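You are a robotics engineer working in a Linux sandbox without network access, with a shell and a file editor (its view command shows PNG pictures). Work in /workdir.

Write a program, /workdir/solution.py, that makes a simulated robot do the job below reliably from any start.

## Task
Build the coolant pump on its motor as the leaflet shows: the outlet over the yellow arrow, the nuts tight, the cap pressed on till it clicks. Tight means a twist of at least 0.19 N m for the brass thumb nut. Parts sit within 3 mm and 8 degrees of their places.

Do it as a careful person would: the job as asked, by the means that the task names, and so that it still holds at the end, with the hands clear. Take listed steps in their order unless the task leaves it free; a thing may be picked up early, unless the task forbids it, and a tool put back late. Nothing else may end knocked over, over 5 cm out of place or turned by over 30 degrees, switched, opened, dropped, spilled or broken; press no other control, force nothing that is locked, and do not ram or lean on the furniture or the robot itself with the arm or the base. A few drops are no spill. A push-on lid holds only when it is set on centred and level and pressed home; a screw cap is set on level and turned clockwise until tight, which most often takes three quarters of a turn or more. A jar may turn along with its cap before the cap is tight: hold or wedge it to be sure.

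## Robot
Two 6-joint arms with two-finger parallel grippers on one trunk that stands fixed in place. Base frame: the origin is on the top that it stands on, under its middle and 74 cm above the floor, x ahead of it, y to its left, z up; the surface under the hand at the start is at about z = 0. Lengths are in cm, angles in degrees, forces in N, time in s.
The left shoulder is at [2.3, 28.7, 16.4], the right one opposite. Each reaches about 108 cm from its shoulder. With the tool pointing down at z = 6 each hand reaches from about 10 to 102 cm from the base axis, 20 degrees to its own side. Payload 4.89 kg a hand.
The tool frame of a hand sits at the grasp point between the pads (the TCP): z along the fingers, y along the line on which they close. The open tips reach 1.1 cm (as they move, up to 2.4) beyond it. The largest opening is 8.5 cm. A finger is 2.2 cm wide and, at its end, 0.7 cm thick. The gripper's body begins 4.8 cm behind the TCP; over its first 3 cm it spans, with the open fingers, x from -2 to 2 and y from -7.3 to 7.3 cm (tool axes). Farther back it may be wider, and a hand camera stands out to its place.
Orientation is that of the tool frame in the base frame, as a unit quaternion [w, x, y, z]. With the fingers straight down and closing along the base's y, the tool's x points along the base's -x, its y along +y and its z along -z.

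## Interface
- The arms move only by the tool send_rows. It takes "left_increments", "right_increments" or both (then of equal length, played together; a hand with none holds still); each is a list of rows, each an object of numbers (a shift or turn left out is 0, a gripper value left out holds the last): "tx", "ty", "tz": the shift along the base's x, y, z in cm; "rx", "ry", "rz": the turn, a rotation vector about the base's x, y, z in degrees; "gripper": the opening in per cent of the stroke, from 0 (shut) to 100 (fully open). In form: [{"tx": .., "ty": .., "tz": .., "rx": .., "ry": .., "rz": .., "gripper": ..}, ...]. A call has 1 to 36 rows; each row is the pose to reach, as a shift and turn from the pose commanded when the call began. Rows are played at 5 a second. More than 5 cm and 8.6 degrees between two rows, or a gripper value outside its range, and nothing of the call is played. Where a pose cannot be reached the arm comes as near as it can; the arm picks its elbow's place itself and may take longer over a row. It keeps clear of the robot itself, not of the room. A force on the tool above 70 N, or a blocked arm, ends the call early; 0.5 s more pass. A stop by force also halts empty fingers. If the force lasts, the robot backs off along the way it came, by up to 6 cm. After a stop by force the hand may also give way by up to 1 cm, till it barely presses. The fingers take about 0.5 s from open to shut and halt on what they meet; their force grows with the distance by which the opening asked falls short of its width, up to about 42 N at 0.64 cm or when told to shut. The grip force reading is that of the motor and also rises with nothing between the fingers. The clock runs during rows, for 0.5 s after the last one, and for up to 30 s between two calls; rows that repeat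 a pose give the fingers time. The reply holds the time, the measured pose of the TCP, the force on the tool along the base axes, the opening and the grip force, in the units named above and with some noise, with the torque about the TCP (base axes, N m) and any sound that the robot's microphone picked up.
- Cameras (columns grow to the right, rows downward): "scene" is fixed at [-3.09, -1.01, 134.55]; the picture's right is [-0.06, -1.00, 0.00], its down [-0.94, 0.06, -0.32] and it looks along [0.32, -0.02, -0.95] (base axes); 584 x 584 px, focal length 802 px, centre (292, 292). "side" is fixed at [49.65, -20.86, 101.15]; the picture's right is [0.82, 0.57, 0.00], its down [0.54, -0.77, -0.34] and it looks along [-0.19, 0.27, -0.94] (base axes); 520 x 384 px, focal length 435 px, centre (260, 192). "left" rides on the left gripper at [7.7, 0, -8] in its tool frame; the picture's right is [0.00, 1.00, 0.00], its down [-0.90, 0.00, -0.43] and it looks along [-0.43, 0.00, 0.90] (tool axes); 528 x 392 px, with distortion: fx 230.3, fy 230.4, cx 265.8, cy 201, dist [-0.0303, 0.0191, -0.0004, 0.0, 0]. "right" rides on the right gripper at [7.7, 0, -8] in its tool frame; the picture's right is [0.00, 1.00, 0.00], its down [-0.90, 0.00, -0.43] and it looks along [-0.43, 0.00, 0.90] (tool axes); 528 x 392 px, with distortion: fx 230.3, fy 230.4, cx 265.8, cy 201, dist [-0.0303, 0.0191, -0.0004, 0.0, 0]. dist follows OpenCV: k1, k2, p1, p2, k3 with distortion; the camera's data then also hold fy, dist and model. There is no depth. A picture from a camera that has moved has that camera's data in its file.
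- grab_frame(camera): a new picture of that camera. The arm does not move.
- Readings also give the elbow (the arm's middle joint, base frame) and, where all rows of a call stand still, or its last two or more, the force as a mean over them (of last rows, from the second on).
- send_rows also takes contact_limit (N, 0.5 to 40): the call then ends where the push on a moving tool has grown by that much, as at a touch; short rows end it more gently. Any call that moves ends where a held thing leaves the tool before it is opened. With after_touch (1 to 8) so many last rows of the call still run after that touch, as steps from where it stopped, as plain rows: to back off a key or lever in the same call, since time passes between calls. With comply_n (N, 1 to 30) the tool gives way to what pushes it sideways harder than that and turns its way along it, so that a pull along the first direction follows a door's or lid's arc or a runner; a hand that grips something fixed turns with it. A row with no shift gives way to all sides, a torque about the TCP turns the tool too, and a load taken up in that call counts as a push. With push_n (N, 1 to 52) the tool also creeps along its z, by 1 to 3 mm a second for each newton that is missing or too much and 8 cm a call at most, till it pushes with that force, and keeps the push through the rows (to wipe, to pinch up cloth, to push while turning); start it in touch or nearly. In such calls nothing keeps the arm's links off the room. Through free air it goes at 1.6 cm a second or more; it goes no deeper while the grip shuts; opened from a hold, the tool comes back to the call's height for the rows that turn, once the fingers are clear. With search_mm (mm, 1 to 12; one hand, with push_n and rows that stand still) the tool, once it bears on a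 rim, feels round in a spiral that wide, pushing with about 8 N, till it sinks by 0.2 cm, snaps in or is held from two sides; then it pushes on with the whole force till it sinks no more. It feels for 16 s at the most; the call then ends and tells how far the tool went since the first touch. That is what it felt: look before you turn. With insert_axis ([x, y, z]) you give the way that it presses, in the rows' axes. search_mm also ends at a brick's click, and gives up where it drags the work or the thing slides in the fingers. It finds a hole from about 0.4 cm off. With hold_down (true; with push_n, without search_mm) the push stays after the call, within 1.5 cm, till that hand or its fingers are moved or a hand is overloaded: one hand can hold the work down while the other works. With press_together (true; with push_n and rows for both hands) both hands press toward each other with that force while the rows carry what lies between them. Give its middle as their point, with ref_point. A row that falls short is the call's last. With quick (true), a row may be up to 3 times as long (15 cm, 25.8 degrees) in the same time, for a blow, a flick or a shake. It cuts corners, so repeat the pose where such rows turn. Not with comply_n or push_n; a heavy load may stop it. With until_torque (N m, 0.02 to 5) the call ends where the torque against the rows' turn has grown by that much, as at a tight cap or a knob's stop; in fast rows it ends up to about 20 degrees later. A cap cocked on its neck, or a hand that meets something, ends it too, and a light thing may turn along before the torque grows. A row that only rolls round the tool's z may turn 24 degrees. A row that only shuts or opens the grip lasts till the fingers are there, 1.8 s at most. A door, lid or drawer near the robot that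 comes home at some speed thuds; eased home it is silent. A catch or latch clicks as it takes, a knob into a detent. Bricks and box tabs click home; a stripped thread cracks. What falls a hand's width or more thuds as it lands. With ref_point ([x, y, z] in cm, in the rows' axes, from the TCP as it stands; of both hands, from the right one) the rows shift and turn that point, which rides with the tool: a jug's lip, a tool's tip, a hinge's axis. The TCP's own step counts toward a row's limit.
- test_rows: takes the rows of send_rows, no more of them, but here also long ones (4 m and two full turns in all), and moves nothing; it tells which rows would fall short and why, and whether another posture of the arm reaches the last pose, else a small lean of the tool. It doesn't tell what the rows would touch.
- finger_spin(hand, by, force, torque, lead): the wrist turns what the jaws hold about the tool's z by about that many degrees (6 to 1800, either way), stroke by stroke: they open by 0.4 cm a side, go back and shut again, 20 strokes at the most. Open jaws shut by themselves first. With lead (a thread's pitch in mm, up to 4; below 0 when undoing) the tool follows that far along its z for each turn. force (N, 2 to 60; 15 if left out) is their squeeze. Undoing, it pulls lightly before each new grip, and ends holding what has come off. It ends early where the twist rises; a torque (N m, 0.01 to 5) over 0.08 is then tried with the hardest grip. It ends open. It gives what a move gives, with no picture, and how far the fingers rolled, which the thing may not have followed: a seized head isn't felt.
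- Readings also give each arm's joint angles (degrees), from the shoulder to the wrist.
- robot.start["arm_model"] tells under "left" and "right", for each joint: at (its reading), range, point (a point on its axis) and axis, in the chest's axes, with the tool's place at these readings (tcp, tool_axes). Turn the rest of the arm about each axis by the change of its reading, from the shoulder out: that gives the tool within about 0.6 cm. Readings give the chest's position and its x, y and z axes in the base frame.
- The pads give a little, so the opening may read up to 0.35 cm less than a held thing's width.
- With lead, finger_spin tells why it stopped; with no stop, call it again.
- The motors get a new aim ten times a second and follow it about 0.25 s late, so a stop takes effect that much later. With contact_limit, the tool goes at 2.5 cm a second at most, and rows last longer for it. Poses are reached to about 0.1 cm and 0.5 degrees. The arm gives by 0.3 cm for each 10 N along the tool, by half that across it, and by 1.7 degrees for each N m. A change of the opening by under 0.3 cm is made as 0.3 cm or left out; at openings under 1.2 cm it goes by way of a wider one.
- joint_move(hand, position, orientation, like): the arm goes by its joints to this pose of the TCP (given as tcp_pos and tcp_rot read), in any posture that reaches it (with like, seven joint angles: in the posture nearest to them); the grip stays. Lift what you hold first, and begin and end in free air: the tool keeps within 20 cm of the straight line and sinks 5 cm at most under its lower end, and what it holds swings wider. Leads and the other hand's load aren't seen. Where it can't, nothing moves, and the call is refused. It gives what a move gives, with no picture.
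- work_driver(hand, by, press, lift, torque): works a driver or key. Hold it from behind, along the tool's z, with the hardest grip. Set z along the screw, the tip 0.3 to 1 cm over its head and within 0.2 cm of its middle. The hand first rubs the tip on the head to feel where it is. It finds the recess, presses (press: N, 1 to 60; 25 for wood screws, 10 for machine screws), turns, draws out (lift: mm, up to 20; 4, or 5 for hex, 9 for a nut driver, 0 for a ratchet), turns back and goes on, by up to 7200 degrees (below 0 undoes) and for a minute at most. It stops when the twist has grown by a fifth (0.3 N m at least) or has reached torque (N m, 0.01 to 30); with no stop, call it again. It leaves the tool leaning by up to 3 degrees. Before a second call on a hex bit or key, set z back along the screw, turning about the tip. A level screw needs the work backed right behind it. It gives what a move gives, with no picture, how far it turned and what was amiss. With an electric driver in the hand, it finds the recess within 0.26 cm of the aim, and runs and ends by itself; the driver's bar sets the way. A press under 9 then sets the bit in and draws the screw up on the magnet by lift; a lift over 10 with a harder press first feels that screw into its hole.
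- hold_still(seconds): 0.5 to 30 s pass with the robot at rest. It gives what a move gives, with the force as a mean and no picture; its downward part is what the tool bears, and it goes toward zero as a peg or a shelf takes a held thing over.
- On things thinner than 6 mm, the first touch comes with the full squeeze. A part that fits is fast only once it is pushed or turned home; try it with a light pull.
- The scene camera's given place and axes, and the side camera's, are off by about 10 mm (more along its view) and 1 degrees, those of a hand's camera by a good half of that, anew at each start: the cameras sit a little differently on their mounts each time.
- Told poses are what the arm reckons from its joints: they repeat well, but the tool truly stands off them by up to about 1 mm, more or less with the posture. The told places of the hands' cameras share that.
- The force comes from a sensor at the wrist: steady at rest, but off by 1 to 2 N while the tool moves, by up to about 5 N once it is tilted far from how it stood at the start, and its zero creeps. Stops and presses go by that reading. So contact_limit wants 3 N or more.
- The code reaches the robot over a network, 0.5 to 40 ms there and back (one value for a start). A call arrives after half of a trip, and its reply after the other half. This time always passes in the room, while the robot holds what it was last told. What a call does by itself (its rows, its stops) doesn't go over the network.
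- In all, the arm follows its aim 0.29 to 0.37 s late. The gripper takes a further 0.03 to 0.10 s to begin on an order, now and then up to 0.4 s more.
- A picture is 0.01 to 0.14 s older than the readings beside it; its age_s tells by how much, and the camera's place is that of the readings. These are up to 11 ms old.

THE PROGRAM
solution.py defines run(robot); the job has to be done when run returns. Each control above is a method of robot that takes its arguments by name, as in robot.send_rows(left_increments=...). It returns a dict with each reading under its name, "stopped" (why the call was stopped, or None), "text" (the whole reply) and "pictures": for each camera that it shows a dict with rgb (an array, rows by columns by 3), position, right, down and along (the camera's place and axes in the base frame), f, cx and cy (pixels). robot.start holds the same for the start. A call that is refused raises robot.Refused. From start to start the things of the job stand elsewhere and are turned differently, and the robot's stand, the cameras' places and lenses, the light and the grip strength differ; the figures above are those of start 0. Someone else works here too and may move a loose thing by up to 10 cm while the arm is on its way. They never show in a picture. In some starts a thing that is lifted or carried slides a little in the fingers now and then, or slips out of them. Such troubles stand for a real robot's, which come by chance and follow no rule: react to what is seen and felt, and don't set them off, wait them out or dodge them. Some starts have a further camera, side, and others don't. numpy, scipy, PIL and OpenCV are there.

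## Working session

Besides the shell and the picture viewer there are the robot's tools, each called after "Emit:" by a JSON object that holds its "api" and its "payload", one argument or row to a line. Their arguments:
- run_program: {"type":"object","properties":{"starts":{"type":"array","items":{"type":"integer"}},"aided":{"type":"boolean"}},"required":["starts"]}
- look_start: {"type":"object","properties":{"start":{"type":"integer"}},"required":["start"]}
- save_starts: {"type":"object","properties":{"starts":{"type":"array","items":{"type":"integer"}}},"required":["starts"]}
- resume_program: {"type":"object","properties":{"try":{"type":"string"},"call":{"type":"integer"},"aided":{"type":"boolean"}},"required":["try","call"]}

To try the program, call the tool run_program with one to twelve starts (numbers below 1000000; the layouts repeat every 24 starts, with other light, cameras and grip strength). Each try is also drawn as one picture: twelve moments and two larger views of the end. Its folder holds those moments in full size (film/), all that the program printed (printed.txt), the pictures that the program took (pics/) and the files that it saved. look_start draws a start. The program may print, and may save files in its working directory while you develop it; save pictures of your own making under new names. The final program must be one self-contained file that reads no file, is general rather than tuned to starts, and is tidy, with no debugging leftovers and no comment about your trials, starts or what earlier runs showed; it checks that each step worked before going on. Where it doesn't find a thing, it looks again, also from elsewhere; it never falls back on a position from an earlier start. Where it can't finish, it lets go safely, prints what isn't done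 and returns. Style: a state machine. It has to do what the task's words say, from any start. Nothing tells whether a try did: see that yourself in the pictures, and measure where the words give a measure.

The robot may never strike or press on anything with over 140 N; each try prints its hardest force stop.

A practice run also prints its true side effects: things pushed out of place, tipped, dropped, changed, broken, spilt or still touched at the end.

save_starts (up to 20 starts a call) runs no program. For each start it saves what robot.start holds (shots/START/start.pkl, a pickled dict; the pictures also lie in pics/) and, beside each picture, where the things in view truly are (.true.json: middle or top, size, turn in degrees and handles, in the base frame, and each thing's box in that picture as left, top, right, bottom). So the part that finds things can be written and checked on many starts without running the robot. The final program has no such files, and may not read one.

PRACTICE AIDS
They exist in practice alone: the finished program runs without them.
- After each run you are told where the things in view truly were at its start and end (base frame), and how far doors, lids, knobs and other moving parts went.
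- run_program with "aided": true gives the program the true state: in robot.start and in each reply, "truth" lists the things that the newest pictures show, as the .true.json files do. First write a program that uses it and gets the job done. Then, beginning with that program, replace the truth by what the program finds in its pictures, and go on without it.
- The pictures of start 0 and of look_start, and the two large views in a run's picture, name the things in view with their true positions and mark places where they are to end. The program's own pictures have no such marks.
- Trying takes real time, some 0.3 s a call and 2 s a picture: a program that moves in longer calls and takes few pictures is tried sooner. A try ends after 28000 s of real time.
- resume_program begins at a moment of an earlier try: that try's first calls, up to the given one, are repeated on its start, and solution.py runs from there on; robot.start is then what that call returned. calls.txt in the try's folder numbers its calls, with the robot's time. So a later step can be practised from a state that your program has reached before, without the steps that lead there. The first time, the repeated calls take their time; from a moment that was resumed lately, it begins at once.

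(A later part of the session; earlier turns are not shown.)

```bash
cd /workdir; cat src/a_geometry.py src/b_motion.py
```

```text
"""Builds the coolant pump on its motor, in the order of the leaflet.

The hand cameras survey the table and are calibrated on those pictures. Every part is
measured again just before it is gripped, in the fingers, and where it has been put. One hand
holds the motor while the other tightens the nuts. Lengths are in cm, angles in degrees.
"""
import itertools
from contextlib import suppress
from dataclasses import dataclass, field, replace
from functools import cached_property

import cv2
import numpy as np
from scipy import ndimage
from scipy.optimize import least_squares
from scipy.sparse.csgraph import dijkstra
from scipy.spatial import ConvexHull
from scipy.spatial.transform import Rotation


class Setback(Exception):
    """A step did not work; the state machine decides how to go on."""


# ---------------------------------------------------------------- geometry

UP = np.array([0., 0., 1.])
norm = np.linalg.norm


def turn(axis, angle):
    return Rotation.from_euler(axis, angle, degrees=True).as_matrix()


def spin(vector):
    return Rotation.from_rotvec(vector, degrees=True).as_matrix()


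def between(start, end):
    """Rotation vector that takes one orientation to another."""
    return Rotation.from_matrix(end @ start.T).as_rotvec(degrees=True)


def polar(radius, angle, z=0.):
    return np.array([radius * np.cos(np.radians(angle)), radius * np.sin(np.radians(angle)), z])


def heading(vector):
    return np.degrees(np.arctan2(vector[1], vector[0]))


def at_height(point, z):
    return np.array([point[0], point[1], z])


def pointing(yaw, pitch=0.):
    """Tool orientation: fingers down, pitched toward yaw, closing across that direction."""
    return turn('z', yaw) @ turn('y', -pitch) @ np.diag([-1., 1., -1.])


def corners(xs, ys, zs):
    return np.array(list(itertools.product(xs, ys, zs)), float)


def drum(centre, radius, low, high):
    return np.array([at_height(centre, z) + polar(radius * 1.02, a)
                     for a in range(0, 360, 24) for z in (low, high)])


class Solid:
    """Convex hull of some points, held as the planes that bound it."""
    BEVELS = np.array([d for d in itertools.product((-1., 0., 1.), repeat=3) if any(d)])

    def __init__(self, points):
        self.points = np.asarray(points, float)
        normals = np.vstack([ConvexHull(self.points).equations[:, :3], self.BEVELS])
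        normals = np.unique((normals / norm(normals, axis=1, keepdims=True)).round(4), axis=0)
        self.normals, self.offsets = normals.T, (self.points @ normals.T).max(0)
        self.low, self.high = self.points.min(0), self.points.max(0)

    def distance(self, points):
        """A lower bound of the distance of each point."""
        result = np.maximum(self.low - points, points - self.high).max(-1)
        near = result < 12
        result[near] = (points[near] @ self.normals - self.offsets).max(-1)
        return result

    def hides(self, points, eye):
        """Which points are inside it or behind it, seen from the eye."""
        start, end = points @ self.normals - self.offsets, eye @ self.normals - self.offsets
        share = start / np.where(start == end, 1e-9, start - end)
        enter = np.where(start > 0, np.where(end > 0, 2., share), 0.).max(-1)
        leave = np.where((end > 0) & (start <= 0), share, 1.).min(-1)
        return enter < leave


# ---------------------------------------------------------------- the robot's shape

STROKE = 8.5
POST = [Solid(drum((0, 0), 5.3, 0, 5.2)),
        Solid(corners((-6, 7.9), (-2.6, 2.6), (7.3, 10.2))),
        Solid(drum((-9, 0), 3.6, 7.3, 11.5)),
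        Solid(np.vstack([corners((-3, 2.6), (-2, 2), (5,)), corners((-24, -17), (-2, 2), (110,))]))]


def finger_reach(width):
    """How far the finger tips stand beyond the TCP at an opening."""
    return np.sqrt(5.7 ** 2 - (width / 2 - 0.6) ** 2) - 3.27


def hand_balls(width):
    """Gripper and camera as balls (x, y, z, radius) in the tool frame."""
    tip, half = finger_reach(width), width / 2
    balls = [(0, 0, -6.8, 2.6), (0, 0, -11, 4.1), (0, 0, -15, 4.1), (0, 0, -19.5, 4.3),
             (8.3, 0, -9.5, 2.1), (-4, 0, -10.5, 2.6)]
    for side in (-1, 1):
        balls += [(x, side * (half + 0.4), tip - back, 0.7) for x in (-0.55, 0.55)
                  for back in (0.65, 2)]
        balls += [(0, side * (half + 1.1), tip - 3.9, 1.5), (0, side * (half + 2.6), tip - 5.6, 1.7),
                  (0, side * (4.9 + 0.1 * width), -7.5, 1.7)]
    return np.array(balls, float)


class Arm:
    """Kinematics of one arm in its elbow-up posture; side is +1 for left, -1 for right."""
    LOW = np.array([-160, -85, 12, -55, 15, -168])
    HIGH = np.array([160, 105, 158, 260, 165, 168])

    def __init__(self, side, base):
        self.side, self.base = side, base

    def chain(self, joints):
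        """Link points, TCP and tool axes for rows of joint angles."""
        j1, j2, j3, j4, j5, j6 = np.radians(np.atleast_2d(joints)).T[..., None]
        out = np.hstack([np.cos(j1), -self.side * np.sin(j1), 0 * j1])
        across = self.side * np.cross(out, UP)

        def slope(angle):
            return np.sin(angle) * out + np.cos(angle) * UP

        bend = j2 + j3 - j4 + np.pi / 2
        shoulder = self.base + 13.8 * across
        elbow = shoulder + 42.5 * slope(j2)
        wrist1 = elbow - 13.1 * across + 39.2 * slope(j2 + j3)
        wrist2 = wrist1 + 12.7 * across
        wrist3 = wrist2 + 10 * slope(bend)
        z = np.cos(j5) * across + np.sin(j5) * slope(bend + np.pi / 2)
        x = -np.cos(j6) * slope(bend) + self.side * np.sin(j6) * np.cross(z, slope(bend))
        links = [(self.base + 0 * out, shoulder + 1.5 * across, 6.2, 3), (shoulder, elbow, 5.6, 9),
                 (elbow + 1.5 * across, elbow - 11 * across, 6., 3),
                 (elbow - 13.1 * across, wrist1, 4.5, 9), (wrist1 - 2 * across, wrist2, 4.5, 4),
                 (wrist2 - 2 * slope(bend), wrist3, 4.4, 3), (wrist3 - 2 * z, wrist3, 4.4, 1)]
        return links, wrist3 + 24.2 * z, np.stack([x, np.cross(z, x), z], -1)

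    def pose(self, joints):
        _, pos, rot = self.chain(joints)
        return pos[0], rot[0]

    def solve(self, pos, rot):
        """Joint angles for a pose of the TCP, or None."""
        z = rot[:, 2]
        wrist = pos - 24.2 * z - self.base
        if norm(wrist[:2]) < 16.5:
            return None
        yaw = np.arctan2(wrist[1], wrist[0]) + self.side * np.arcsin(13.4 / norm(wrist[:2]))
        out = np.array([np.cos(yaw), np.sin(yaw), 0])
        bend = np.arctan2(-z[2], z @ out)
        link = np.sin(bend) * out + np.cos(bend) * UP
        reach, rise = (wrist - 10 * link) @ out, (wrist - 10 * link)[2]
        cosine = (reach ** 2 + rise ** 2 - 42.5 ** 2 - 39.2 ** 2) / (2 * 42.5 * 39.2)
        if abs(cosine) > 1:
            return None
        j3 = np.arccos(cosine)
        j2 = np.arctan2(reach, rise) - np.arctan2(39.2 * np.sin(j3), 42.5 + 39.2 * cosine)
        j5 = np.arccos(np.clip(self.side * np.cross(out, UP) @ z, -1, 1))
        j6 = np.arctan2(self.side * np.cross(link, rot[:, 0]) @ z, -link @ rot[:, 0])
        joints = np.degrees([-self.side * yaw, j2, j3, j2 + j3 - bend + np.pi / 2, j5, j6])
        return joints if np.all((joints >= self.LOW) & (joints <= self.HIGH)) else None

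    def balls(self, joints, tool):
        """Centres and radii of the balls that cover the arm, from the shoulder to the tool."""
        links, pos, rot = self.chain(joints)
        centres = [a[:, None] + (b - a)[:, None] * np.linspace(0, 1, n)[:, None]
                   for a, b, _, n in links]
        centres.append(pos[:, None] + tool[:, :3] @ rot.transpose(0, 2, 1))
        radii = [np.full(n, radius) for _, _, radius, n in links] + [tool[:, 3]]
        return np.concatenate(centres, 1), np.concatenate(radii)


UPPER_ARM, FOREARM, WRIST = slice(0, 12), slice(15, 22), slice(24, None)
HAND = slice(32, None)


def gaps(centres, radii, others, other_radii):
    """Least gap between two sets of balls, for each posture."""
    squares = ((centres ** 2).sum(-1)[..., None] + (others ** 2).sum(-1)[:, None]
               - 2 * centres @ others.transpose(0, 2, 1))
    return (np.sqrt(np.maximum(squares, 0)) - radii[:, None] - other_radii).min((1, 2))


# ---------------------------------------------------------------- motion

class Hand:
    """One arm with its gripper and camera; keeps track of the pose that was commanded."""
    PARKED = np.array([90., -12., 35., 23., 90., 0.])
    KEYS = ('tx', 'ty', 'tz', 'rx', 'ry', 'rz')

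    def __init__(self, cell, name, side):
        self.cell, self.name, self.side = cell, name, side
        start = cell.reply
        base = np.add(start['chest position'], start['arm_model'][name]['point'][0])
        self.arm = Arm(side, base)
        self.column = np.array([[at_height(base, 3), at_height(base, 10)]]), np.array([7.6, 6.4])
        self.aim = self.pose
        self.shut = False
        self.load = np.zeros((0, 4))
        self.mount = Mount(start['pictures'][name], *self.pose)

    def reading(self, key):
        return np.array(self.cell.reply[f'{self.name}_{key}'], float)

    @property
    def pose(self):
        return self.reading('tcp_pos'), Rotation.from_quat(
            np.roll(self.reading('tcp_rot'), -1)).as_matrix()

    @property
    def joints(self):
        return np.delete(self.reading('joint angles'), 2)

    @property
    def width(self):
        return float(self.reading('gripper_width'))

    @property
    def other(self):
        return next(hand for hand in self.cell.hands if hand is not self)

    def balls(self, joints=None, width=None):
        tool = np.vstack([hand_balls(self.width if width is None else width), self.load])
        return self.arm.balls(self.joints if joints is None else joints, tool)

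    def rows(self, poses):
        """Poses as rows, with turns that run on past half a circle."""
        rows, last = [], np.zeros(3)
        for pos, rot in poses:
            twist = between(self.aim[1], rot)
            other_way = twist * (1 - 360 / max(norm(twist), 1e-9))
            last = min(twist, other_way, key=lambda vector: norm(vector - last))
            rows.append(dict(zip(self.KEYS, np.r_[pos - self.aim[0], last].tolist())))
        return rows

    def send(self, rows, width=None, **options):
        """Plays rows. Returns whether a touch or twist that was asked for ended them."""
        if width is not None:
            rows[0]['gripper'] = float(np.clip(100 * width / STROKE, 0, 100))
        pos, rot = self.aim
        shift, twist = np.reshape([rows[-1].get(key, 0.) for key in self.KEYS], (2, 3))
        reply = self.cell.call('send_rows', **{self.name + '_increments': rows}, **options)
        stopped = reply['stopped'] or ''
        self.shut = self.shut if width is None else width == 0
        self.aim = pos + shift, spin(twist) @ rot
        if "row's line" in stopped:
            self.aim = pos + shift * ((self.pose[0] - pos) @ shift) / (shift @ shift), self.aim[1]
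        elif stopped or 'push_n' in options:
            self.aim = self.pose
        if stopped and 'asked' not in stopped and 'push_n' not in options:
            raise Setback(stopped)
        if norm(self.aim[0] - self.pose[0]) > 0.7 or norm(between(self.aim[1], self.pose[1])) > 3:
            self.aim = self.pose
            raise Setback(f'the {self.name} arm fell short')
        return bool(stopped)

    def play(self, poses, width=None):
        """Passes through poses that lie a row apart, in as few calls as may be."""
        while poses:
            turns = [norm(between(self.aim[1], rot)) for _, rot in poses[:36]]
            count = next((i for i, angle in enumerate(turns) if angle > 160), len(turns))
            self.send(self.rows(poses[:count]), width)
            poses, width = poses[count:], None

    def line(self, pos, rot=None, step=4., width=None, **options):
        """Moves the TCP along a straight line."""
        start, axes = self.aim
        twist = between(axes, axes if rot is None else rot)
        count = int(min(36, max(norm(pos - start) / step, norm(twist) / 8) + 1))
        poses = [(start + (pos - start) * t, spin(twist * t) @ axes)
                 for t in np.arange(1, count + 1) / count]
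        return self.send(self.rows(poses), width, **options)

    def rise(self, distance, step=3.):
        self.line(self.aim[0] + distance * UP, step=step)

    def settle(self, pos):
        """Goes to a point in free air and takes out what the arm misses it by."""
        self.line(pos, step=2.)
        for _ in range(2):
            miss = pos - self.pose[0]
            if norm(miss[:2]) < 0.035:
                break
            self.line(self.aim[0] + miss)

    def lower(self, z, limit=6.):
        """Descends gently to a height. Returns whether it touched something."""
        return self.line(at_height(self.aim[0], z), step=0.3, contact_limit=limit)

    def set_width(self, width):
        self.send([{}], width)

    def roll_rows(self, angle, step=23.5, lead=0.):
        """Rows that roll the tool clockwise about its z and follow a thread's lead."""
        axis = self.aim[1][:, 2]
        return [dict(zip(self.KEYS, np.r_[axis * lead * part / 360, axis * part].tolist()))
                for part in np.linspace(0, angle, int(abs(angle) // step) + 2)[1:]]

    def roll_to(self, joint):
        """Rolls the tool until the last joint has this angle."""
        self.send(self.roll_rows(self.side * (self.joints[5] - joint)))

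    def sweep(self, path):
        """Poses, a row apart, along a path of joint angles."""
        poses = []
        for start, end in zip(path, path[1:]):
            for count in itertools.count(int(np.abs(end - start).max() // 10 + 1)):
                _, pos, rot = self.arm.chain(np.linspace(start, end, count + 1))
                turns = Rotation.from_matrix(rot[1:] @ rot[:-1].transpose(0, 2, 1)).magnitude()
                if norm(np.diff(pos, axis=0), axis=1).max() < 4.5 and turns.max() < np.radians(8):
                    break
            poses += zip(pos[1:], rot[1:])
        return poses

    def accepts(self, poses):
        """Whether the robot itself finds these poses in reach, one after the other."""
        picks = np.unique(np.linspace(0, len(poses) - 1, 30).round().astype(int))
        try:
            reply = self.cell.robot.test_rows(
                **{self.name + '_increments': self.rows([poses[i] for i in picks])})
        except self.cell.robot.Refused:
            return True
        return 'fall short' not in reply['text']

    def travel(self, pos, rot, width=None):
        """Goes to a pose by a way that keeps clear of everything that is known."""
        goal = self.arm.solve(pos, rot)
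        if goal is None:
            raise Setback(f'the {self.name} hand cannot reach {pos.round()}')
        widest = max(self.width, width or 0)
        rolled = np.r_[self.joints[:5], np.clip(goal[5] - goal[0] + self.joints[0], -165, 165)]
        if abs(rolled[5] - self.joints[5]) > 50 and self.cell.clearance(
                self, np.linspace(self.joints, rolled, 24)).min() > 2.5:
            self.roll_to(rolled[5])
        for path in itertools.islice(self.cell.routes(self, goal, widest), 5):
            poses = [self.pose] + self.sweep(path)[:-1] + [(pos, rot)]
            if self.accepts(poses):
                return self.play(poses, width)
        raise Setback(f'no clear way for the {self.name} hand to {pos.round()}')

    def parked(self):
        """The upright posture, with the shoulder turned away from the table."""
        joints = self.PARKED.copy()
        joints[5] = np.clip(self.joints[5] + joints[0] - self.joints[0], -150, 150)
        return joints

    def park(self):
        if np.abs(self.joints - self.PARKED)[:5].max() > 5:
            self.travel(*self.arm.pose(self.parked()))

    def reaches(self, pose, margin):
        joints = self.arm.solve(*pose)
        return joints is not None and self.cell.clearance(self, joints)[0] > margin

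    def look(self):
        picture = self.cell.robot.grab_frame(camera=self.name)['pictures'][self.name]
        arms = [hand.balls() for hand in (self, self.other)]
        centres = np.vstack([arms[0][0][0, :HAND.start], arms[1][0][0],
                             self.column[0][0], self.other.column[0][0]])
        radii = np.r_[arms[0][1][:HAND.start], arms[1][1], self.column[1], self.other.column[1]]
        return View(picture, self.mount, self.pose[0], self.width, (centres, radii))


class Cell:
    """The robot among the things on its table."""

    def __init__(self, robot):
        self.robot, self.reply = robot, robot.start
        self.hands = [Hand(self, 'left', 1), Hand(self, 'right', -1)]
        self.solids = {}
        self.random = np.random.default_rng(0)

    def call(self, control, **arguments):
        try:
            self.reply = getattr(self.robot, control)(**arguments)
        except self.robot.Refused as refusal:
            raise Setback(str(refusal)) from None
        return self.reply

    def clearance(self, hand, joints, width=None, ignore=(), other=None):
        """Least gap to anything for each posture; other is the other arm's posture."""
        centres, radii = hand.balls(joints, width)
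        wrist, tool = (centres[:, WRIST], radii[WRIST]), (centres[:, HAND], radii[HAND])
        least = [gaps(*wrist, centres[:, UPPER_ARM], radii[UPPER_ARM]) - 0.8,
                 gaps(*tool, centres[:, FOREARM], radii[FOREARM]),
                 gaps(*wrist, *hand.column) - 0.8,
                 gaps(centres, radii, *hand.other.column) - 1,
                 gaps(centres, radii, *hand.other.balls(other)) - 1]
        if 'table' not in ignore:
            least.append((centres[..., 2] - radii).min(1))
        solids = POST + [solid for key, group in self.solids.items() if key not in ignore
                         for solid in group]
        least += [(solid.distance(centres) - radii).min(1) for solid in solids]
        return np.min(least, 0)

    def routes(self, hand, goal, width):
        """Yields clear paths of joint angles, the roomiest kind first."""
        start = hand.joints
        ends = np.array([start, goal])
        nodes = np.vstack([ends, self.waypoints(hand, start, goal)])
        room = self.clearance(hand, nodes, width)
        weights = np.array([1.2, 1.2, 0.8, 0.3, 0.6, 0.6])

        def needed(joints, margin):
            apart = norm((joints[:, None] - ends)[..., :5], axis=-1)
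            return np.minimum(margin, (room[:2] - 0.25 + 0.06 * apart).min(1))

        for margin in (3., 1.5, 0.5, -0.3):
            cost = norm((nodes[:, None] - nodes) * weights, axis=-1) + 5
            tight = room < needed(nodes, margin)
            cost[tight], cost[:, tight] = np.inf, np.inf
            clear = set()
            for _ in range(150):
                _, before = dijkstra(cost, indices=0, return_predecessors=True)
                if before[1] < 0:
                    break
                order = [1]
                while order[0]:
                    order.insert(0, before[order[0]])
                for a, b in zip(order, order[1:]):
                    if (a, b) not in clear:
                        count = int(np.abs(nodes[a] - nodes[b]).max() / 1.5) + 2
                        joints = np.linspace(nodes[a], nodes[b], count)
                        if (self.clearance(hand, joints, width) < needed(joints, margin)).any():
                            break
                        clear.add((a, b))
                else:
                    yield nodes[order]
                cost[a, b] = np.inf

    def waypoints(self, hand, start, goal):
        """Postures above and behind both ends of a move, and some scattered between them."""
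        nodes = []
        for joints, twin in ((start, goal), (goal, start)):
            pos, rot = hand.arm.pose(joints)
            for shift in (5 * UP, 12 * UP, 22 * UP, -8 * rot[:, 2], 10 * UP - 12 * rot[:, 2]):
                raised = hand.arm.solve(pos + shift, rot)
                if raised is not None:
                    nodes += [raised, np.r_[raised[:5], twin[5]]]
        for _ in range(70):
            joints = start + (goal - start) * self.random.uniform(0, 1, 1)
            stray = self.random.normal([0, -8, -15], [22, 18, 22])
            joints += np.r_[stray, stray[1] + stray[2], 0, self.random.normal(0, 25)]
            if np.all((joints > Arm.LOW) & (joints < Arm.HIGH)):
                nodes.append(joints)
        return np.array(nodes).reshape(-1, 6)
```

```bash
cd /workdir; cat src/c_pictures.py src/d_shapes.py
```

```text
# ---------------------------------------------------------------- pictures

COLOURS = {'light': ((-0.07, 0.07), (-0.09, 0.09), (-0.5, 1)),
           'dark': ((-0.12, 0.12), (-0.15, 0.15), (-9, -0.4)),
           'yellow': ((-0.08, 0.25), (0.33, 9), (-0.9, 1)),
           'brass': ((-0.02, 0.19), (0.08, 0.75), (-1.3, 1)),
           'orange': ((0.24, 9), (0.15, 9), (-2, 1)),
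           'red': ((0.2, 9), (-0.3, 0.36), (-2.5, 0.2)),
           'green': ((-9, -0.17), (0.03, 9), (-2.5, 0.2)),
           'blue': ((-0.35, -0.04), (-0.45, -0.07), (-1.5, -0.1))}


def picture_axes(picture):
    axes = np.array([picture['right'], picture['down'], picture['along']], float).T
    return Rotation.from_matrix(axes).as_matrix()


class Mount:
    """Where a camera sits on its hand: as told, plus an error that is found from pictures."""

    def __init__(self, picture, tcp, rot):
        self.place = (np.array(picture['position']) - tcp) @ rot
        self.axes = rot.T @ picture_axes(picture)
        self.error = np.zeros(6)
        self.tint = np.zeros(3)


def finger_solids(width):
    """What the fingers hide, in the tool frame."""
    tip, half = finger_reach(width), width / 2
    solids = []
    for side in (-1, 1):
        pad = corners((-1.2, 1.2), (half - 0.05, half + 1.1), (tip - 4, tip + 0.08))
        joint = corners((-1.5, 1.5), (half - 0.2, half + 2.4), (tip - 4.2,))
        link = corners((-2, 2), (half - 0.7, half + 4.4), (tip - 4.6, tip - 6.5))
        root = corners((-2, 2), (0.5, 7.4), (-8,))
        solids += [Solid(points * [1, side, 1])
                   for points in (pad, np.vstack([pad[2::4] - 0.3 * UP, joint]),
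                                  np.vstack([link, root]))]
    return solids


class View:
    """A picture of a hand camera, with the pose of the hand that took it."""

    def __init__(self, picture, mount, tcp, width, arms):
        self.rgb = np.ascontiguousarray(picture['rgb'])
        self.smooth = cv2.GaussianBlur(self.rgb.astype(np.float32), (0, 0), 0.55)
        self.logs = np.log(self.smooth + 4)
        self.mount, self.tcp, self.width, self.arms = mount, tcp, width, arms
        self.rot = picture_axes(picture) @ mount.axes.T
        self.focal = np.array([picture['f'], picture.get('fy', picture['f'])])
        self.centre = np.array([picture['cx'], picture['cy']]) - 0.5
        self.dist = np.array(picture.get('dist', np.zeros(5)), float)
        self.size = np.array(self.rgb.shape[1::-1])
        self.fingers = finger_solids(width)

    @property
    def eye(self):
        return self.tcp + self.rot @ (self.mount.place + self.mount.error[:3])

    @property
    def axes(self):
        return self.rot @ self.mount.axes @ spin(self.mount.error[3:])

    def project(self, points):
        local = (points - self.eye) @ self.axes
        flat = np.clip(local[..., :2] / np.maximum(local[..., 2:], 1e-3), -3, 3)
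        k1, k2, p1, p2, k3 = self.dist
        r2 = (flat ** 2).sum(-1, keepdims=True)
        gain = 1 + r2 * (k1 + r2 * (k2 + r2 * k3)) + 2 * (flat @ [p2, p1])[..., None]
        return (flat * gain + r2 * [p2, p1]) * self.focal + self.centre

    def bearings(self, pixels):
        """Unit rays of pixels in the camera's own frame."""
        flat = ((np.asarray(pixels, float) - self.centre) / self.focal).reshape(-1, 1, 2)
        flat = cv2.undistortPoints(flat, np.eye(3), self.dist).reshape(-1, 2)
        rays = np.c_[flat, np.ones(len(flat))]
        return rays / norm(rays, axis=1, keepdims=True)

    def on_plane(self, pixels, z):
        rays = self.bearings(pixels) @ self.axes.T
        return self.eye + rays * (z - self.eye[2]) / np.minimum(rays[:, 2:], -0.05)

    def inside(self, pixels):
        return np.all((pixels > 3) & (pixels < self.size - 4), -1)

    def sees(self, points, screens):
        """Which points are in the picture and hidden neither by the robot nor by a screen."""
        eye = self.eye
        seen = self.inside(self.project(points))
        for screen in [*screens, *POST]:
            seen &= ~screen.hides(points, eye)
        for finger in self.fingers:
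            seen &= ~finger.hides((points - self.tcp) @ self.rot, (eye - self.tcp) @ self.rot)
        rays, (centres, radii) = (points - eye)[:, None], self.arms
        share = np.clip((rays * (centres - eye)).sum(-1) / (rays ** 2).sum(-1), 0, 1)
        return seen & (norm(eye + share[..., None] * rays - centres, axis=-1) > radii).all(1)

    def table_logs(self):
        """Colour of the table: of the brighter half of what the robot leaves free."""
        logs = self.logs[~self.robot_mask][::7]
        low, high = np.percentile(logs[:, 1], [55, 92])
        return np.median(logs[(logs[:, 1] >= low) & (logs[:, 1] <= high)], 0)

    @cached_property
    def tones(self):
        """Per pixel: redness, yellowness and brightness, as logarithms against the table's."""
        logs = self.logs - np.float32(self.mount.tint + self.table_logs()[1])
        return logs @ np.float32([[1, 0, 0], [-1, 1, 1], [0, -1, 0]])

    def share(self, colour):
        """Per pixel, from 0 to 1: how well it fits one of the COLOURS."""
        low, high = np.float32(COLOURS[colour]).T
        depth = np.minimum(self.tones - low, high - self.tones) / np.float32([0.07, 0.09, 0.2])
        return np.clip(depth + 0.5, 0, 1).prod(-1)

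    @cached_property
    def robot_mask(self):
        """The pixels that show the fingers, the arms or the post."""
        mask = np.zeros(self.rgb.shape[:2], np.uint8)
        outlines = [self.tcp + solid.points @ self.rot.T for solid in self.fingers]
        shell = Solid.BEVELS / norm(Solid.BEVELS, axis=1, keepdims=True)
        outlines += [centre + 1.1 * radius * shell for centre, radius in zip(*self.arms)]
        for points in outlines + [solid.points for solid in POST]:
            self.paint(mask, points)
        return cv2.dilate(mask, np.ones((5, 5), np.uint8)) > 0

    def paint(self, mask, points):
        """Marks the pixels that the convex hull of some points covers."""
        depth = (points - self.eye) @ self.axes[:, 2] - 2
        front, back = depth > 0, depth <= 0
        if front.any():
            share = (depth[front, None] / (depth[front, None] - depth[back]))[..., None]
            cuts = points[front, None] + share * (points[back] - points[front, None])
            local = (np.vstack([points[front], cuts.reshape(-1, 3)]) - self.eye) @ self.axes
            pixels = local[:, :2] / local[:, 2:] * self.focal + self.centre
            cv2.fillConvexPoly(mask, cv2.convexHull(pixels.round().astype(np.int32)), 1)


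def match_features(views):
    """Pairs of rays (view, ray, view, ray) to the same bit of texture."""
    sift = cv2.SIFT_create(900, contrastThreshold=0.012, enable_precise_upscale=True)
    found = []
    for view in views:
        grey = cv2.cvtColor(view.rgb, cv2.COLOR_RGB2GRAY)
        keys, traits = sift.detectAndCompute(grey, (~view.robot_mask).astype(np.uint8))
        found.append((view.bearings([key.pt for key in keys]), traits) if len(keys) > 5 else None)
    pairs = []
    for a, b in itertools.combinations([i for i, item in enumerate(found) if item], 2):
        for best, second in cv2.BFMatcher().knnMatch(found[a][1], found[b][1], 2):
            if best.distance < 0.8 * second.distance:
                pairs.append((a, *found[a][0][best.queryIdx], b, *found[b][0][best.trainIdx]))
    return np.reshape(pairs, (-1, 2, 4))


def triangulate(views, pairs):
    """Where pairs of rays meet, by how many pixels they miss, and pixels per cm of height."""
    index = pairs[..., 0].astype(int)
    eyes = np.array([view.eye for view in views])[index]
    rays = np.einsum('nkij,nkj->nki', np.array([view.axes for view in views])[index], pairs[..., 1:])
    normal = np.cross(rays[:, 0], rays[:, 1])
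    sine = norm(normal, axis=1) + 1e-9
    base = eyes[:, 1] - eyes[:, 0]
    ranges = (np.cross(base[:, None], rays[:, ::-1]) * normal[:, None]).sum(-1) / sine[:, None] ** 2
    scale = views[0].focal[0] / np.clip(norm(ranges, axis=1), 20, 150) * (ranges.min(1) > 10)
    miss = (base * normal).sum(1) / sine * scale + 99 * (scale == 0)
    return (eyes + ranges[..., None] * rays).mean(1), miss, sine * scale


def calibrate(views):
    """Corrects the cameras' mounts so that the views agree. Returns the points seen twice."""
    pairs = match_features(views)
    mounts = list(dict.fromkeys(view.mount for view in views))

    def residuals(errors, chosen):
        for mount, error in zip(mounts, errors.reshape(-1, 6)):
            mount.error = error
        return np.r_[triangulate(views, chosen)[1], errors * np.tile([1, 1, 8, 1, 1, 1], len(mounts))]

    for gate in (12., 4., 1.5, 1.):
        points, miss, sharpness = triangulate(views, pairs)
        good = pairs[(np.abs(miss) < gate) & (sharpness > 0.4) & (points[:, 2] > -8)]
        errors = np.concatenate([mount.error for mount in mounts])
        residuals(least_squares(residuals, errors, args=(good,), loss='soft_l1',
                                f_scale=gate / 4).x, good)
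    for mount in mounts:
        table = np.array([view.table_logs() for view in views if view.mount is mount])
        mount.tint = np.median(table - table[:, 1:2], 0)
    points, miss, sharpness = triangulate(views, pairs)
    return points[(np.abs(miss) < 0.8) & (sharpness > 0.8)]


def find_leaflet(points):
    """Solids for the leaflet, which leans back by 30 degrees, and for the wall behind it."""
    points = points[(points[:, 2] > 2) & (points[:, 2] < 27) & (norm(points, axis=1) < 120)]

    def on_sheet(yaw):
        feet = points @ polar(1, yaw, -np.tan(np.radians(30)))
        close = np.abs(feet[:, None] - feet) < 0.6
        best = close[close.sum(1).argmax()]
        return best.sum(), yaw, np.median(feet[best]), best

    count, yaw, foot, chosen = max(map(on_sheet, range(-90, 91)), key=lambda item: item[0])
    if count < 30:
        raise Setback('the leaflet was not found')
    left, right = np.percentile(points[chosen] @ polar(1, yaw + 90), [1, 99])
    ends = min(right - 40.5, left - 2.5), max(left + 40.5, right + 2.5)
    frame, back = turn('z', yaw).T, foot + 19.5
    sheet = np.vstack([corners((foot - 0.7, back), ends, (0,)),
                       corners((foot + 14.6, foot + 16.2), ends, (27,))])
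    wall = corners((back + 1, back + 40), (-120, 120), (0, 150))
    return Solid(sheet @ frame), Solid(wall @ frame)


# ---------------------------------------------------------------- shapes of the things

def tube(inner, outer, low, high, colour=None, at=(0., 0.)):
    return at_height(at, 0), inner, outer, low, high, colour


def slab(outline, low, high, colour=None, yaw=0.):
    """A convex prism; its outline runs counter-clockwise."""
    return np.array([(x, y, 0.) for x, y in outline]) @ turn('z', yaw).T, low, high, colour


def bar(start, end, half):
    return (start, -half), (end, -half), (end, half), (start, half)


class Shape:
    """Upright tubes and slabs, with the origin at the foot. The first tube is the main one."""

    def __init__(self, tubes, slabs=(), lone=False):
        self.tubes, self.slabs = list(tubes), list(slabs)
        self.blocks = [Solid(np.vstack([0.98 * outline + 0.02 * outline.mean(0) + z * UP
                                        for z in (low, high - 0.02)]))
                       for outline, low, high, _ in slabs]
        self.hulls = [drum(at, outer, low, high) for at, _, outer, low, high, _ in tubes]
        self.hulls += [block.points for block in self.blocks]
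        self.height = max(hull[:, 2].max() for hull in self.hulls)
        self.radius = max(norm(hull[:, :2], axis=1).max() for hull in self.hulls)
        self.round = not slabs and not any(at.any() for at, *_ in tubes)
        rims, feet, swatches = [], [], []
        for at, inner, outer, low, high, colour in tubes:
            rims += self.circle(at, outer, high) + self.circle(at, inner, high)
            feet += self.circle(at, outer, low) + self.circle(at, inner, low)
            for share in (0.3, 0.7) if outer - inner > 1 else (0.5,):
                ring = self.circle(at, inner + share * (outer - inner), high)[::3]
                swatches += [(point, colour, 1) for point, _ in ring if colour]
        for outline, _, high, colour in slabs:
            for a, b in zip(outline, np.roll(outline, -1, 0)):
                count = int(np.clip(3 * norm(b - a), 3, 20))
                points = a + (b - a) * (np.arange(count)[:, None] + 0.5) / count + high * UP
                rims += [(point, (b - a) / norm(b - a)) for point in points]
                middle = outline.mean(0) + high * UP
                swatches += [(0.6 * point + 0.4 * middle, colour, 1) for point in points if colour]
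        self.edges = np.array(rims + feet)
        self.rims = np.array(rims)[~self.hides(np.array(rims)[:, 0], 1e4 * UP)]
        seen = ~self.hides(np.array([point for point, _, _ in swatches]), 1e4 * UP)
        self.swatches = list(itertools.compress(swatches, seen))
        if lone:
            at, _, outer, _, high, colour = tubes[0]
            self.swatches += [(point, colour, -1)
                              for point, _ in self.circle(at, outer + 1.1, high)[::3]]

    @staticmethod
    def circle(at, radius, z):
        count = int(np.clip(26 * radius, 12, 60)) if radius else 0
        return [(at + polar(radius, a, z), polar(1, a + 90))
                for a in np.linspace(0, 360, count, endpoint=False)]

    def hides(self, points, eye):
        """Which points it hides from an eye; all in its own frame."""
        rays = eye - points
        hidden = np.zeros(len(points), bool)
        climb = np.where(np.abs(rays[:, 2]) < 1e-6, 1e-6, rays[:, 2])
        for at, inner, outer, low, high, _ in self.tubes:
            ends = np.sort([(z - points[:, 2]) / climb for z in (low + 0.02, high - 0.02)], 0)
            first, last = np.maximum(ends[0], 0), np.minimum(ends[1], 1)
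            flat, drift = (points - at)[:, :2], rays[:, :2]
            nearest = np.clip(-(flat * drift).sum(1) / ((drift ** 2).sum(1) + 1e-9), first, last)
            least, *outmost = (norm(flat + t[:, None] * drift, axis=1)
                               for t in (nearest, first, last))
            hidden |= (first < last) & (least < outer - 0.02) & (
                np.maximum(*outmost) > (inner + 0.02 if inner else -1))
        for block in self.blocks:
            hidden |= block.hides(points, eye)
        return hidden

    def outline(self, eye):
        """Points and tangents of the edges and flanks that an eye sees."""
        edges = [self.edges]
        for at, _, outer, low, high, _ in self.tubes:
            away = (eye - at)[:2]
            half = np.degrees(np.arccos(min(1., outer / max(norm(away), 1e-6))))
            heights = np.linspace(low, high, int(min(5 * (high - low), 14)) + 2)[1:-1]
            edges += [[(at + polar(outer, heading(away) + sign * half, z), UP)]
                      for sign in (-1, 1) for z in heights]
        edges = np.vstack(edges)
        return edges[~self.hides(edges[:, 0], eye)].transpose(1, 0, 2)


LUGS = (60, 180, 300)
STUDS = [polar(4.5, angle) for angle in LUGS]
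MOTOR = Shape(
    [tube(1.83, 3.1, 11.6, 12.5, 'light'), tube(0, 4.2, 0, 8.8), tube(1.83, 2.9, 8.8, 11.6)]
    + [tube(0, 0.29, 12.5, 17.8, at=stud) for stud in STUDS],
    [slab(bar(2.9, 5.27, 0.77), 11.6, 12.5, 'light', angle) for angle in LUGS]
    + [slab(((4.4, -1.09), (6.04, 0), (4.4, 1.09)), 11.3, 11.48, 'yellow'),
       slab(bar(3, 4.45, 0.52), 11.3, 11.48, 'yellow')])
REAR = Shape([tube(1.46, 2.9, 3, 3.52, 'light'), tube(2.21, 2.4, 3.52, 4.1),
              tube(1.46, 1.71, 0, 3), tube(0.5, 0.78, 0.3, 0.92), tube(0, 1.71, 0, 0.3)])
SPINDLE = Shape([tube(0, 0.4, 0, 5.6, 'light')])
RING = Shape([tube(0.46, 0.92, 0, 0.5, 'dark')], lone=True)
IMPELLER = Shape([tube(0.44, 2.1, 2.05, 2.19, 'green'), tube(0.44, 0.8, 2.19, 3),
                  tube(0.44, 1.32, 0, 2.05)], lone=True)
SEAL = Shape([tube(2.44, 2.83, 0.14, 0.26, 'red')], lone=True)
FRONT = Shape([tube(0.7, 2.86, 0, 2.6, 'dark'), tube(0.76, 1.07, 2.6, 4.6, 'dark')]
              + [tube(0.34, 0.766, 0, 2.6, 'dark', stud) for stud in STUDS],
              [slab(bar(3.5, 4.8, 0.81), 0.6, 1.5, 'yellow'), slab(bar(4.8, 6.3, 0.7), 0.6, 1.5)])
NUT = Shape([tube(0.3, 1.2, 0.5, 1.5, 'brass'), tube(0.3, 0.7, 0, 0.5)], lone=True)
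STRAINER = Shape([tube(0.6, 1.03, 1.28, 2.1, 'brass'), tube(0, 0.62, 0, 2.1)], lone=True)
CAP = Shape([tube(0, 1.4, 0, 1.75, 'orange')], lone=True)
BOARD = Shape([tube(0.4, 0.9, 0.45, 2.1, at=(-4, 0)), tube(0.75, 1.1, 0.45, 1.2, at=(-8.3, 0))],
              [slab(bar(-11, 11, 4), 0, 0.45, 'blue')])


def assembly(pieces):
    """One shape made of others, each with its foot at some point."""
    return Shape([(at + at_height(foot, 0), inner, outer, low + foot[2], high + foot[2], colour)
                  for shape, foot in pieces for at, inner, outer, low, high, colour in shape.tubes],
                 [(outline + at_height(foot, 0), low + foot[2], high + foot[2], colour)
                  for shape, foot in pieces for outline, low, high, colour in shape.slabs])


@dataclass(eq=False)
class Thing:
    """A shape at a pose."""
    shape: Shape
    pos: np.ndarray
    rot: np.ndarray = field(default_factory=lambda: np.eye(3))

    @property
    def yaw(self):
        return heading(self.rot[:, 0])

    @property
    def tilt(self):
        return np.degrees(np.arccos(np.clip(self.rot[2, 2], -1, 1)))

    def point(self, local):
        return self.pos + local @ self.rot.T

    def local(self, point):
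        return (point - self.pos) @ self.rot

    def hides(self, points, eye):
        return self.shape.hides(self.local(points), self.local(eye))

    def hull(self):
        return self.point(np.vstack(self.shape.hulls))

    def seen_from(self, pos, rot):
        """The same thing, in the frame of a tool at this pose."""
        return Thing(self.shape, (self.pos - pos) @ rot, rot.T @ self.rot)

    def carried(self, pos, rot):
        """Where a thing that is given in the tool's frame is, with the tool at this pose."""
        return Thing(self.shape, pos + rot @ self.pos, rot @ self.rot)

    def tool_for(self, pos, rot):
        """The pose of the tool that brings a thing, given in the tool's frame, to this pose."""
        return pos - rot @ self.rot.T @ self.pos, rot @ self.rot.T
```

```bash
cd /workdir; cat src/e_finding.py src/f_table.py
```

```text
# ---------------------------------------------------------------- finding and measuring

class Plan:
    """Views laid over each other as seen from above, to search them for upright shapes."""

    def __init__(self, views, low, high, step, screens=()):
        self.views, self.step, self.maps = views, step, {}
        self.grid = np.stack(np.meshgrid(*(np.arange(a, b, step) for a, b in zip(low, high)),
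                                         [0.], indexing='ij'), -1)[:, :, 0]
        self.free = []
        for view in views:
            mask = view.robot_mask.astype(np.uint8)
            for points in screens:
                view.paint(mask, points)
            self.free.append(np.float32(mask == 0))

    def fuse(self, z, make):
        """Mean over the views of what make(view, warp) gives at a height."""
        total, count = 0, 0
        for view, free in zip(self.views, self.free):
            pixels = np.float32(view.project(self.grid + z * UP))

            def warp(image):
                return cv2.remap(image, pixels, None, cv2.INTER_LINEAR, None, cv2.BORDER_REPLICATE)
            weight = warp(free) * view.inside(pixels)
            total, count = total + weight * make(view, warp), count + weight
        return total / np.maximum(count, min(1.6, len(self.views)))

    def layer(self, z, colour=None):
        """A colour's share, or the edges' direction as a doubled complex angle."""
        def direction(view, warp):
            dx, dy = np.gradient(cv2.GaussianBlur(warp(view.logs), (0, 0), 0.6), axis=(0, 1))
            parts = np.dstack([(dx * dx - dy * dy).mean(-1), (2 * dx * dy).mean(-1),
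                               (dx * dx + dy * dy).mean(-1)])
            parts = cv2.GaussianBlur(parts, (0, 0), 0.7)
            return (parts[..., 0] + 1j * parts[..., 1]) / (parts[..., 2] + 0.022 ** 2)

        key = round(z, 1), colour
        if key not in self.maps:
            layer = self.fuse(key[0], (lambda v, warp: warp(v.share(colour))) if colour else direction)
            self.maps[key] = np.pad(layer, int(14 / self.step))
        return self.maps[key]

    def scores(self, shape, z, yaw, window):
        """For each cell of a window: how well edges and colours fit the shape standing there."""
        rot, pad = turn('z', yaw), int(14 / self.step)

        def under(point, colour=None):
            i, j = np.rint((rot @ point)[:2] / self.step).astype(int) + pad
            return self.layer(z + point[2], colour)[i:, j:][window]

        edges = sum((under(point) * -complex(*(rot @ way)[:2]).conjugate() ** 2).real
                    for point, way in shape.rims) / len(shape.rims)
        groups = {}
        for point, colour, sign in shape.swatches:
            groups.setdefault((colour, sign), []).append(under(point, colour))
        fits = [np.mean(group, 0) for (_, sign), group in groups.items() if sign > 0]
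        halo = sum(np.mean(group, 0) for (_, sign), group in groups.items() if sign < 0)
        return np.sqrt(np.maximum(edges, 0) * np.maximum(np.mean(fits, 0) - halo, 0))

    def search(self, shape, z=0., count=1, taken=()):
        """The best places of a shape, apart from each other and from things already taken."""
        whole = tuple(slice(0, n) for n in self.grid.shape[:2])
        yaws = [0] if shape.round else range(0, 360, 10)
        score = np.max([self.scores(shape, z, yaw, whole) for yaw in yaws], 0)
        for thing in taken:
            apart = Solid(thing.hull()).distance(self.grid + (thing.pos[2] + 0.6) * UP)
            score[apart < 0.9 * shape.tubes[0][2]] = 0
        found = []
        for _ in range(count):
            i, j = np.unravel_index(score.argmax(), score.shape)
            window = slice(max(i - 3, 0), i + 4), slice(max(j - 3, 0), j + 4)
            cells = self.grid[window]
            window = tuple(slice(s.start, s.start + n) for s, n in zip(window, cells.shape))
            yaws = [0] if shape.round else range(0, 360, 3)
            near = np.array([self.scores(shape, z, yaw, window) for yaw in yaws])
            k, a, b = np.unravel_index(near.argmax(), near.shape)
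            if score[i, j] > 0:
                found.append((near.max(), Thing(shape, cells[a, b] + z * UP, turn('z', yaws[k]))))
            score[norm(self.grid - self.grid[i, j], axis=-1) < 1.7 * shape.radius] = 0
        return found


def trace(thing, view, window, screens):
    """Looks across a thing's outline for edges.

    Gives the points, how each one's move shows across its edge, how many pixels away the edge
    lies, and the edge's strength from 0 to 1.
    """
    points, ways = thing.shape.outline(thing.local(view.eye))
    points, ways = thing.point(points), ways @ thing.rot.T
    seen = view.sees(points, screens)
    points, ways = points[seen], ways[seen]
    pixels = view.project(points)
    slopes = (view.project(points[:, None] + 0.01 * np.eye(3)) - pixels[:, None]) / 0.01
    along = np.einsum('ni,nij->nj', ways, slopes)
    along /= norm(along, axis=1, keepdims=True) + 1e-9
    across = along[:, ::-1] * [-1, 1]
    steps = np.arange(-window - 0.75, window + 0.76, 0.25)
    probes = (pixels[:, None, None] + across[:, None, None] * steps[:, None, None]
              + along[:, None, None] * np.array([[-1], [0], [1]]))
    profile = np.stack([ndimage.map_coordinates(view.smooth[..., c], probes.T[::-1], order=1,
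                                                mode='nearest').T.mean(-1) for c in range(3)], -1)
    rise = norm(profile[:, 4:] - profile[:, :-4], axis=-1)
    before, peak, after, steps = rise[:, :-2], rise[:, 1:-1], rise[:, 2:], steps[3:-3]
    merit = ((peak >= before) & (peak > after)) * peak * np.exp(-(steps / window) ** 2)
    best = np.arange(len(points)), merit.argmax(1)
    offset = steps[best[1]] + 0.125 * np.clip(
        (before - after)[best] / np.minimum((before - 2 * peak + after)[best], -1e-6), -1, 1)
    strength = np.clip((peak[best] - 4) / 12, 0, 1) * (merit[best] > 0)
    return points, np.einsum('nij,nj->ni', slopes, across), offset, strength


SLIDING = np.array([1, 1, 0, 0, 0, 10.])


def fit(things, views, freedom=SLIDING, windows=(3, 2, 1.5, 1.25), screens=(), mount_freedom=None):
    """Moves things until their outlines lie on the edges in the views.

    freedom tells how far each may be off along and about its own axes; with mount_freedom the
    cameras are corrected too. Returns, per thing, the share of its outline that was confirmed.
    """
    mounts = list(dict.fromkeys(view.mount for view in views)) if mount_freedom is not None else []
    spread = np.concatenate([freedom * [1, 1, 1, 1, 1, not thing.shape.round] for thing in things]
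                            + [mount_freedom] * len(mounts))
    moved = np.zeros(len(spread))
    for window in windows:
        blocks, offsets, strengths, owners = [], [], [], []
        for (k, thing), view in itertools.product(enumerate(things), views):
            points, slopes, offset, strength = trace(
                thing, view, window, [other for other in screens if other is not thing])
            block = np.zeros((len(points), len(things) + len(mounts), 6))
            block[:, k] = np.c_[slopes @ thing.rot,
                                np.radians(np.cross(points - thing.pos, slopes)) @ thing.rot]
            if mounts:
                block[:, len(things) + mounts.index(view.mount)] = -np.c_[
                    slopes @ view.rot, np.radians(np.cross(points - view.eye, slopes)) @ view.axes]
            blocks.append(block.reshape(len(points), len(spread)) * spread)
            offsets.append(offset)
            strengths.append(strength)
            owners.append(np.full(len(points), k))
        rows, offsets, strengths, owners = map(np.concatenate, (blocks, offsets, strengths, owners))
        step, miss = np.zeros(len(spread)), offsets
        for scale in (window, window / 2, 0.5, 0.4):
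            weighted = rows.T * strengths / (1 + (miss / scale) ** 2)
            step = np.linalg.solve(weighted @ rows + np.eye(len(spread)), weighted @ offsets - moved)
            miss = offsets - rows @ step
        moved += step
        changes = (step * spread).reshape(-1, 6)
        for thing, change in zip(things, changes):
            thing.pos, thing.rot = thing.point(change[:3]), thing.rot @ spin(change[3:])
        for mount, change in zip(mounts, changes[len(things):]):
            mount.error = mount.error + change
    confirmed = strengths * (np.abs(miss) < 0.6)
    return [confirmed[owners == k].sum() / max((owners == k).sum(), 25) for k in range(len(things))]


def colour_match(thing, view, screens=()):
    """How well the picture has the thing's colours where its top would be, from 0 to 1."""
    points, colours = zip(*(swatch[:2] for swatch in thing.shape.swatches if swatch[2] > 0))
    points, colours = thing.point(np.array(points)), np.array(colours)
    seen = view.sees(points, [thing, *screens])
    pixels = view.project(points).round().astype(int)
    shares = [view.share(colour)[tuple(pixels[seen & (colours == colour)].T[::-1])]
              for colour in set(colours)]
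    return np.concatenate(shares).sum() / max(seen.sum(), 2)


def confirm(thing, view, screens=(), **options):
    """Fits a thing to a view. Returns the share of its outline found, or 0 if it is not there."""
    share, = fit([thing], [view], screens=screens, **options)
    return share * (share > 0.6 or share > 0.25 and colour_match(thing, view, screens) > 0.3)


# ---------------------------------------------------------------- what stands on the table

LOOSE, HELD, PLACED, FITTED, FAST = range(5)


@dataclass(eq=False)
class Part:
    """A part of the pump. The heights are those of its foot."""
    name: str
    shape: Shape
    width: float            # of the place where the fingers take it
    tip: float              # how far over its foot the finger tips are then
    entry: float            # where it meets the pump on its way down
    release: float          # where it is let go
    seat: np.ndarray        # where it comes to rest, in the motor's frame
    home: tuple = None      # its place on the parts board, if it has one
    thing: Thing = None     # where it is, while it is loose
    stage: int = LOOSE      # FITTED: seen in its place; FAST: tightened or clicked home


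def pump_parts():
    """The parts in the order of the leaflet."""
    nuts = [Part(f'thumb nut {k + 1}', NUT, 2.43, 0.6, 17.8, 16.75, at_height(stud, 16.7))
            for k, stud in enumerate(STUDS)]
    return [Part('rear casing', REAR, 5.7, 3.05, 12.5, 9.55, 9.55 * UP),
            Part('spindle', SPINDLE, 0.8, 4.4, 13.7, 9.9, 9.9 * UP, (-4, 0, 0.6)),
            Part('lower thrust ring', RING, 1.82, 0.02, 15.5, 14.3, 10.65 * UP, (0.5, 2.1, 1.4)),
            Part('impeller', IMPELLER, 4.17, 2., 15.5, 11.75, 11.2 * UP),
            Part('upper thrust ring', RING, 1.82, 0.02, 15.5, 14.3, 14.2 * UP, (0.5, -2.1, 1.4)),
            Part('seal', SEAL, 0.55, -0.1, 14.2, 14.2, 13.1 * UP, (7, 0, 1.4)),
            Part('front casing', FRONT, 2.15, 2.8, 17.8, 13.5, 13.5 * UP),
            *nuts,
            Part('strainer', STRAINER, 2.1, 1.4, 18.1, 16.85, 16.8 * UP),
            Part('cap', CAP, 2.72, 0.9, 18.9, 17.3, 17.3 * UP)]


class Table:
    """What is known of the things on the table; it keeps the cell's obstacles up to date."""
    AREA = (-14, -62), (74, 62)
    MOUNT_FREEDOM = np.array([0.3, 0.3, 0.5, 0.3, 0.3, 0.3])

    def __init__(self, cell):
        self.cell = cell
        self.parts = pump_parts()
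        self.nuts = [part for part in self.parts if part.shape is NUT]
        self.pump = self.board = self.sheet = None
        cell.solids['leaflet'] = [Solid(corners((35, 95), (-40, 50), (0, 27)))]

    def things(self, but=None):
        every = [self.pump, self.board] + [part.thing for part in self.parts]
        return [thing for thing in every if thing and thing is not but]

    def wanted(self):
        return [part for part in self.parts if part.stage == LOOSE and not part.thing]

    def missing(self):
        return ['motor'] * (not self.pump) + [part.name for part in self.wanted()]

    def pump_shape(self):
        return assembly([(MOTOR, 0 * UP)] + [(part.shape, part.seat) for part in self.parts
                                             if part.stage >= FITTED])

    def update(self):
        """Renews the obstacles."""
        solids = self.cell.solids
        for part in self.parts:
            solids[part.name] = [Solid(part.thing.hull())] if part.thing else []
        solids['board'] = [Solid(self.board.hull())] if self.board else []
        if self.pump:
            solids['pump'] = [Solid(np.vstack([self.pump.hull(), drum(self.pump.pos, 6.6, 0, 7)]))]
            for nut in self.nuts:
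                solids['stud of ' + nut.name] = [Solid(drum(
                    self.pump.point(nut.seat), 1.2 if nut.stage >= PLACED else 0.3, 12.5, 17.9))]

    def find(self, plan, shape, z=0., count=1):
        """Things of a shape that are not known yet, the clearest first."""
        found = plan.search(shape, z, count, self.things())
        return [thing for score, thing in found if score > (0.6 if shape is REAR else 0.33)]

    def read(self, views, low, high, mount_freedom=None):
        """Searches part of the table for whatever is missing."""
        def plan():
            screens = [self.sheet.points] + ([self.pump.hull()] if self.pump else [])
            return Plan(views, low, high, 0.25, screens)

        known = self.things()
        if not self.pump:
            self.pump = next(iter(self.find(plan(), self.pump_shape())), None)
        layout, wanted = plan(), self.wanted()
        if not self.board:
            self.board = next(iter(self.find(layout, BOARD)), None)
            wanted = [part for part in wanted if not part.home]
        for part in sorted(wanted, key=lambda part: -part.shape.radius):
            if part.shape not in (NUT, STRAINER):
                part.thing = next(iter(self.find(layout, part.shape)), None)
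                part.home = None if part.thing else part.home
        found = [thing for thing in self.things() if thing not in known]
        if found:
            fit(found, views, screens=self.things(), mount_freedom=mount_freedom)
        brass = [part for part in wanted if part.shape in (NUT, STRAINER)]
        if brass:
            self.sort_brass(brass, plan(), views)
        self.place_board_parts()

    def sort_brass(self, parts, plan, views):
        """Nuts and strainer look alike from afar; their outlines tell them apart."""
        options = []
        for shape in (NUT, STRAINER):
            for thing in self.find(plan, shape, count=len(parts) + 2):
                options.append((fit([thing], views, screens=self.things())[0], thing))
        places = []
        for share, thing in sorted(options, key=lambda option: -option[0]):
            if share > 0.35 and all(norm(thing.pos - place) > 2.2 for place in places):
                places.append(thing.pos)
                part = next((p for p in parts if p.shape is thing.shape and not p.thing), None)
                if part:
                    part.thing = thing

    def survey(self, views):
        """Calibrates the cameras on views of the whole table, and finds the things in them."""
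        first = not self.sheet
        if first:
            self.sheet, wall = find_leaflet(calibrate(views))
            self.cell.solids['leaflet'] = [self.sheet, wall]
        self.read(views, *self.AREA, self.MOUNT_FREEDOM if first else None)

    def review(self, views, centre):
        """Forgets the things round a place that the views do not show, and searches for them."""
        def stays(thing):
            return thing and (norm((thing.pos - centre)[:2]) > 14 or any(
                self.measure(thing, view) for view in views))

        self.pump, self.board = (thing if stays(thing) else None for thing in (self.pump, self.board))
        for part in self.parts:
            if part.home and not self.board or not stays(part.thing):
                part.thing = None
        self.read(views, centre[:2] - 28, centre[:2] + 28)

    def place_board_parts(self):
        for part in self.parts:
            if part.home and self.board:
                part.thing = Thing(part.shape, self.board.point(np.array(part.home)), self.board.rot)
        self.update()

    def measure(self, thing, view, span=0., screens=()):
        """Finds a thing where it was taken to be, or within a span of that, in a close view."""
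        screens = self.things(but=thing) + list(screens)
        trials = [replace(thing)]
        if span:
            span += thing.shape.radius
            plan = Plan([view], thing.pos[:2] - span, thing.pos[:2] + span, 0.15)
            trials += [found for _, found in plan.search(thing.shape, thing.pos[2])]
        shares = [confirm(trial, view, screens, windows=(4, 2.5, 1.5, 1.25)) for trial in trials]
        if not any(shares):
            return False
        best = trials[np.argmax(shares)]
        thing.pos, thing.rot = best.pos, best.rot
        self.update()
        return True
```

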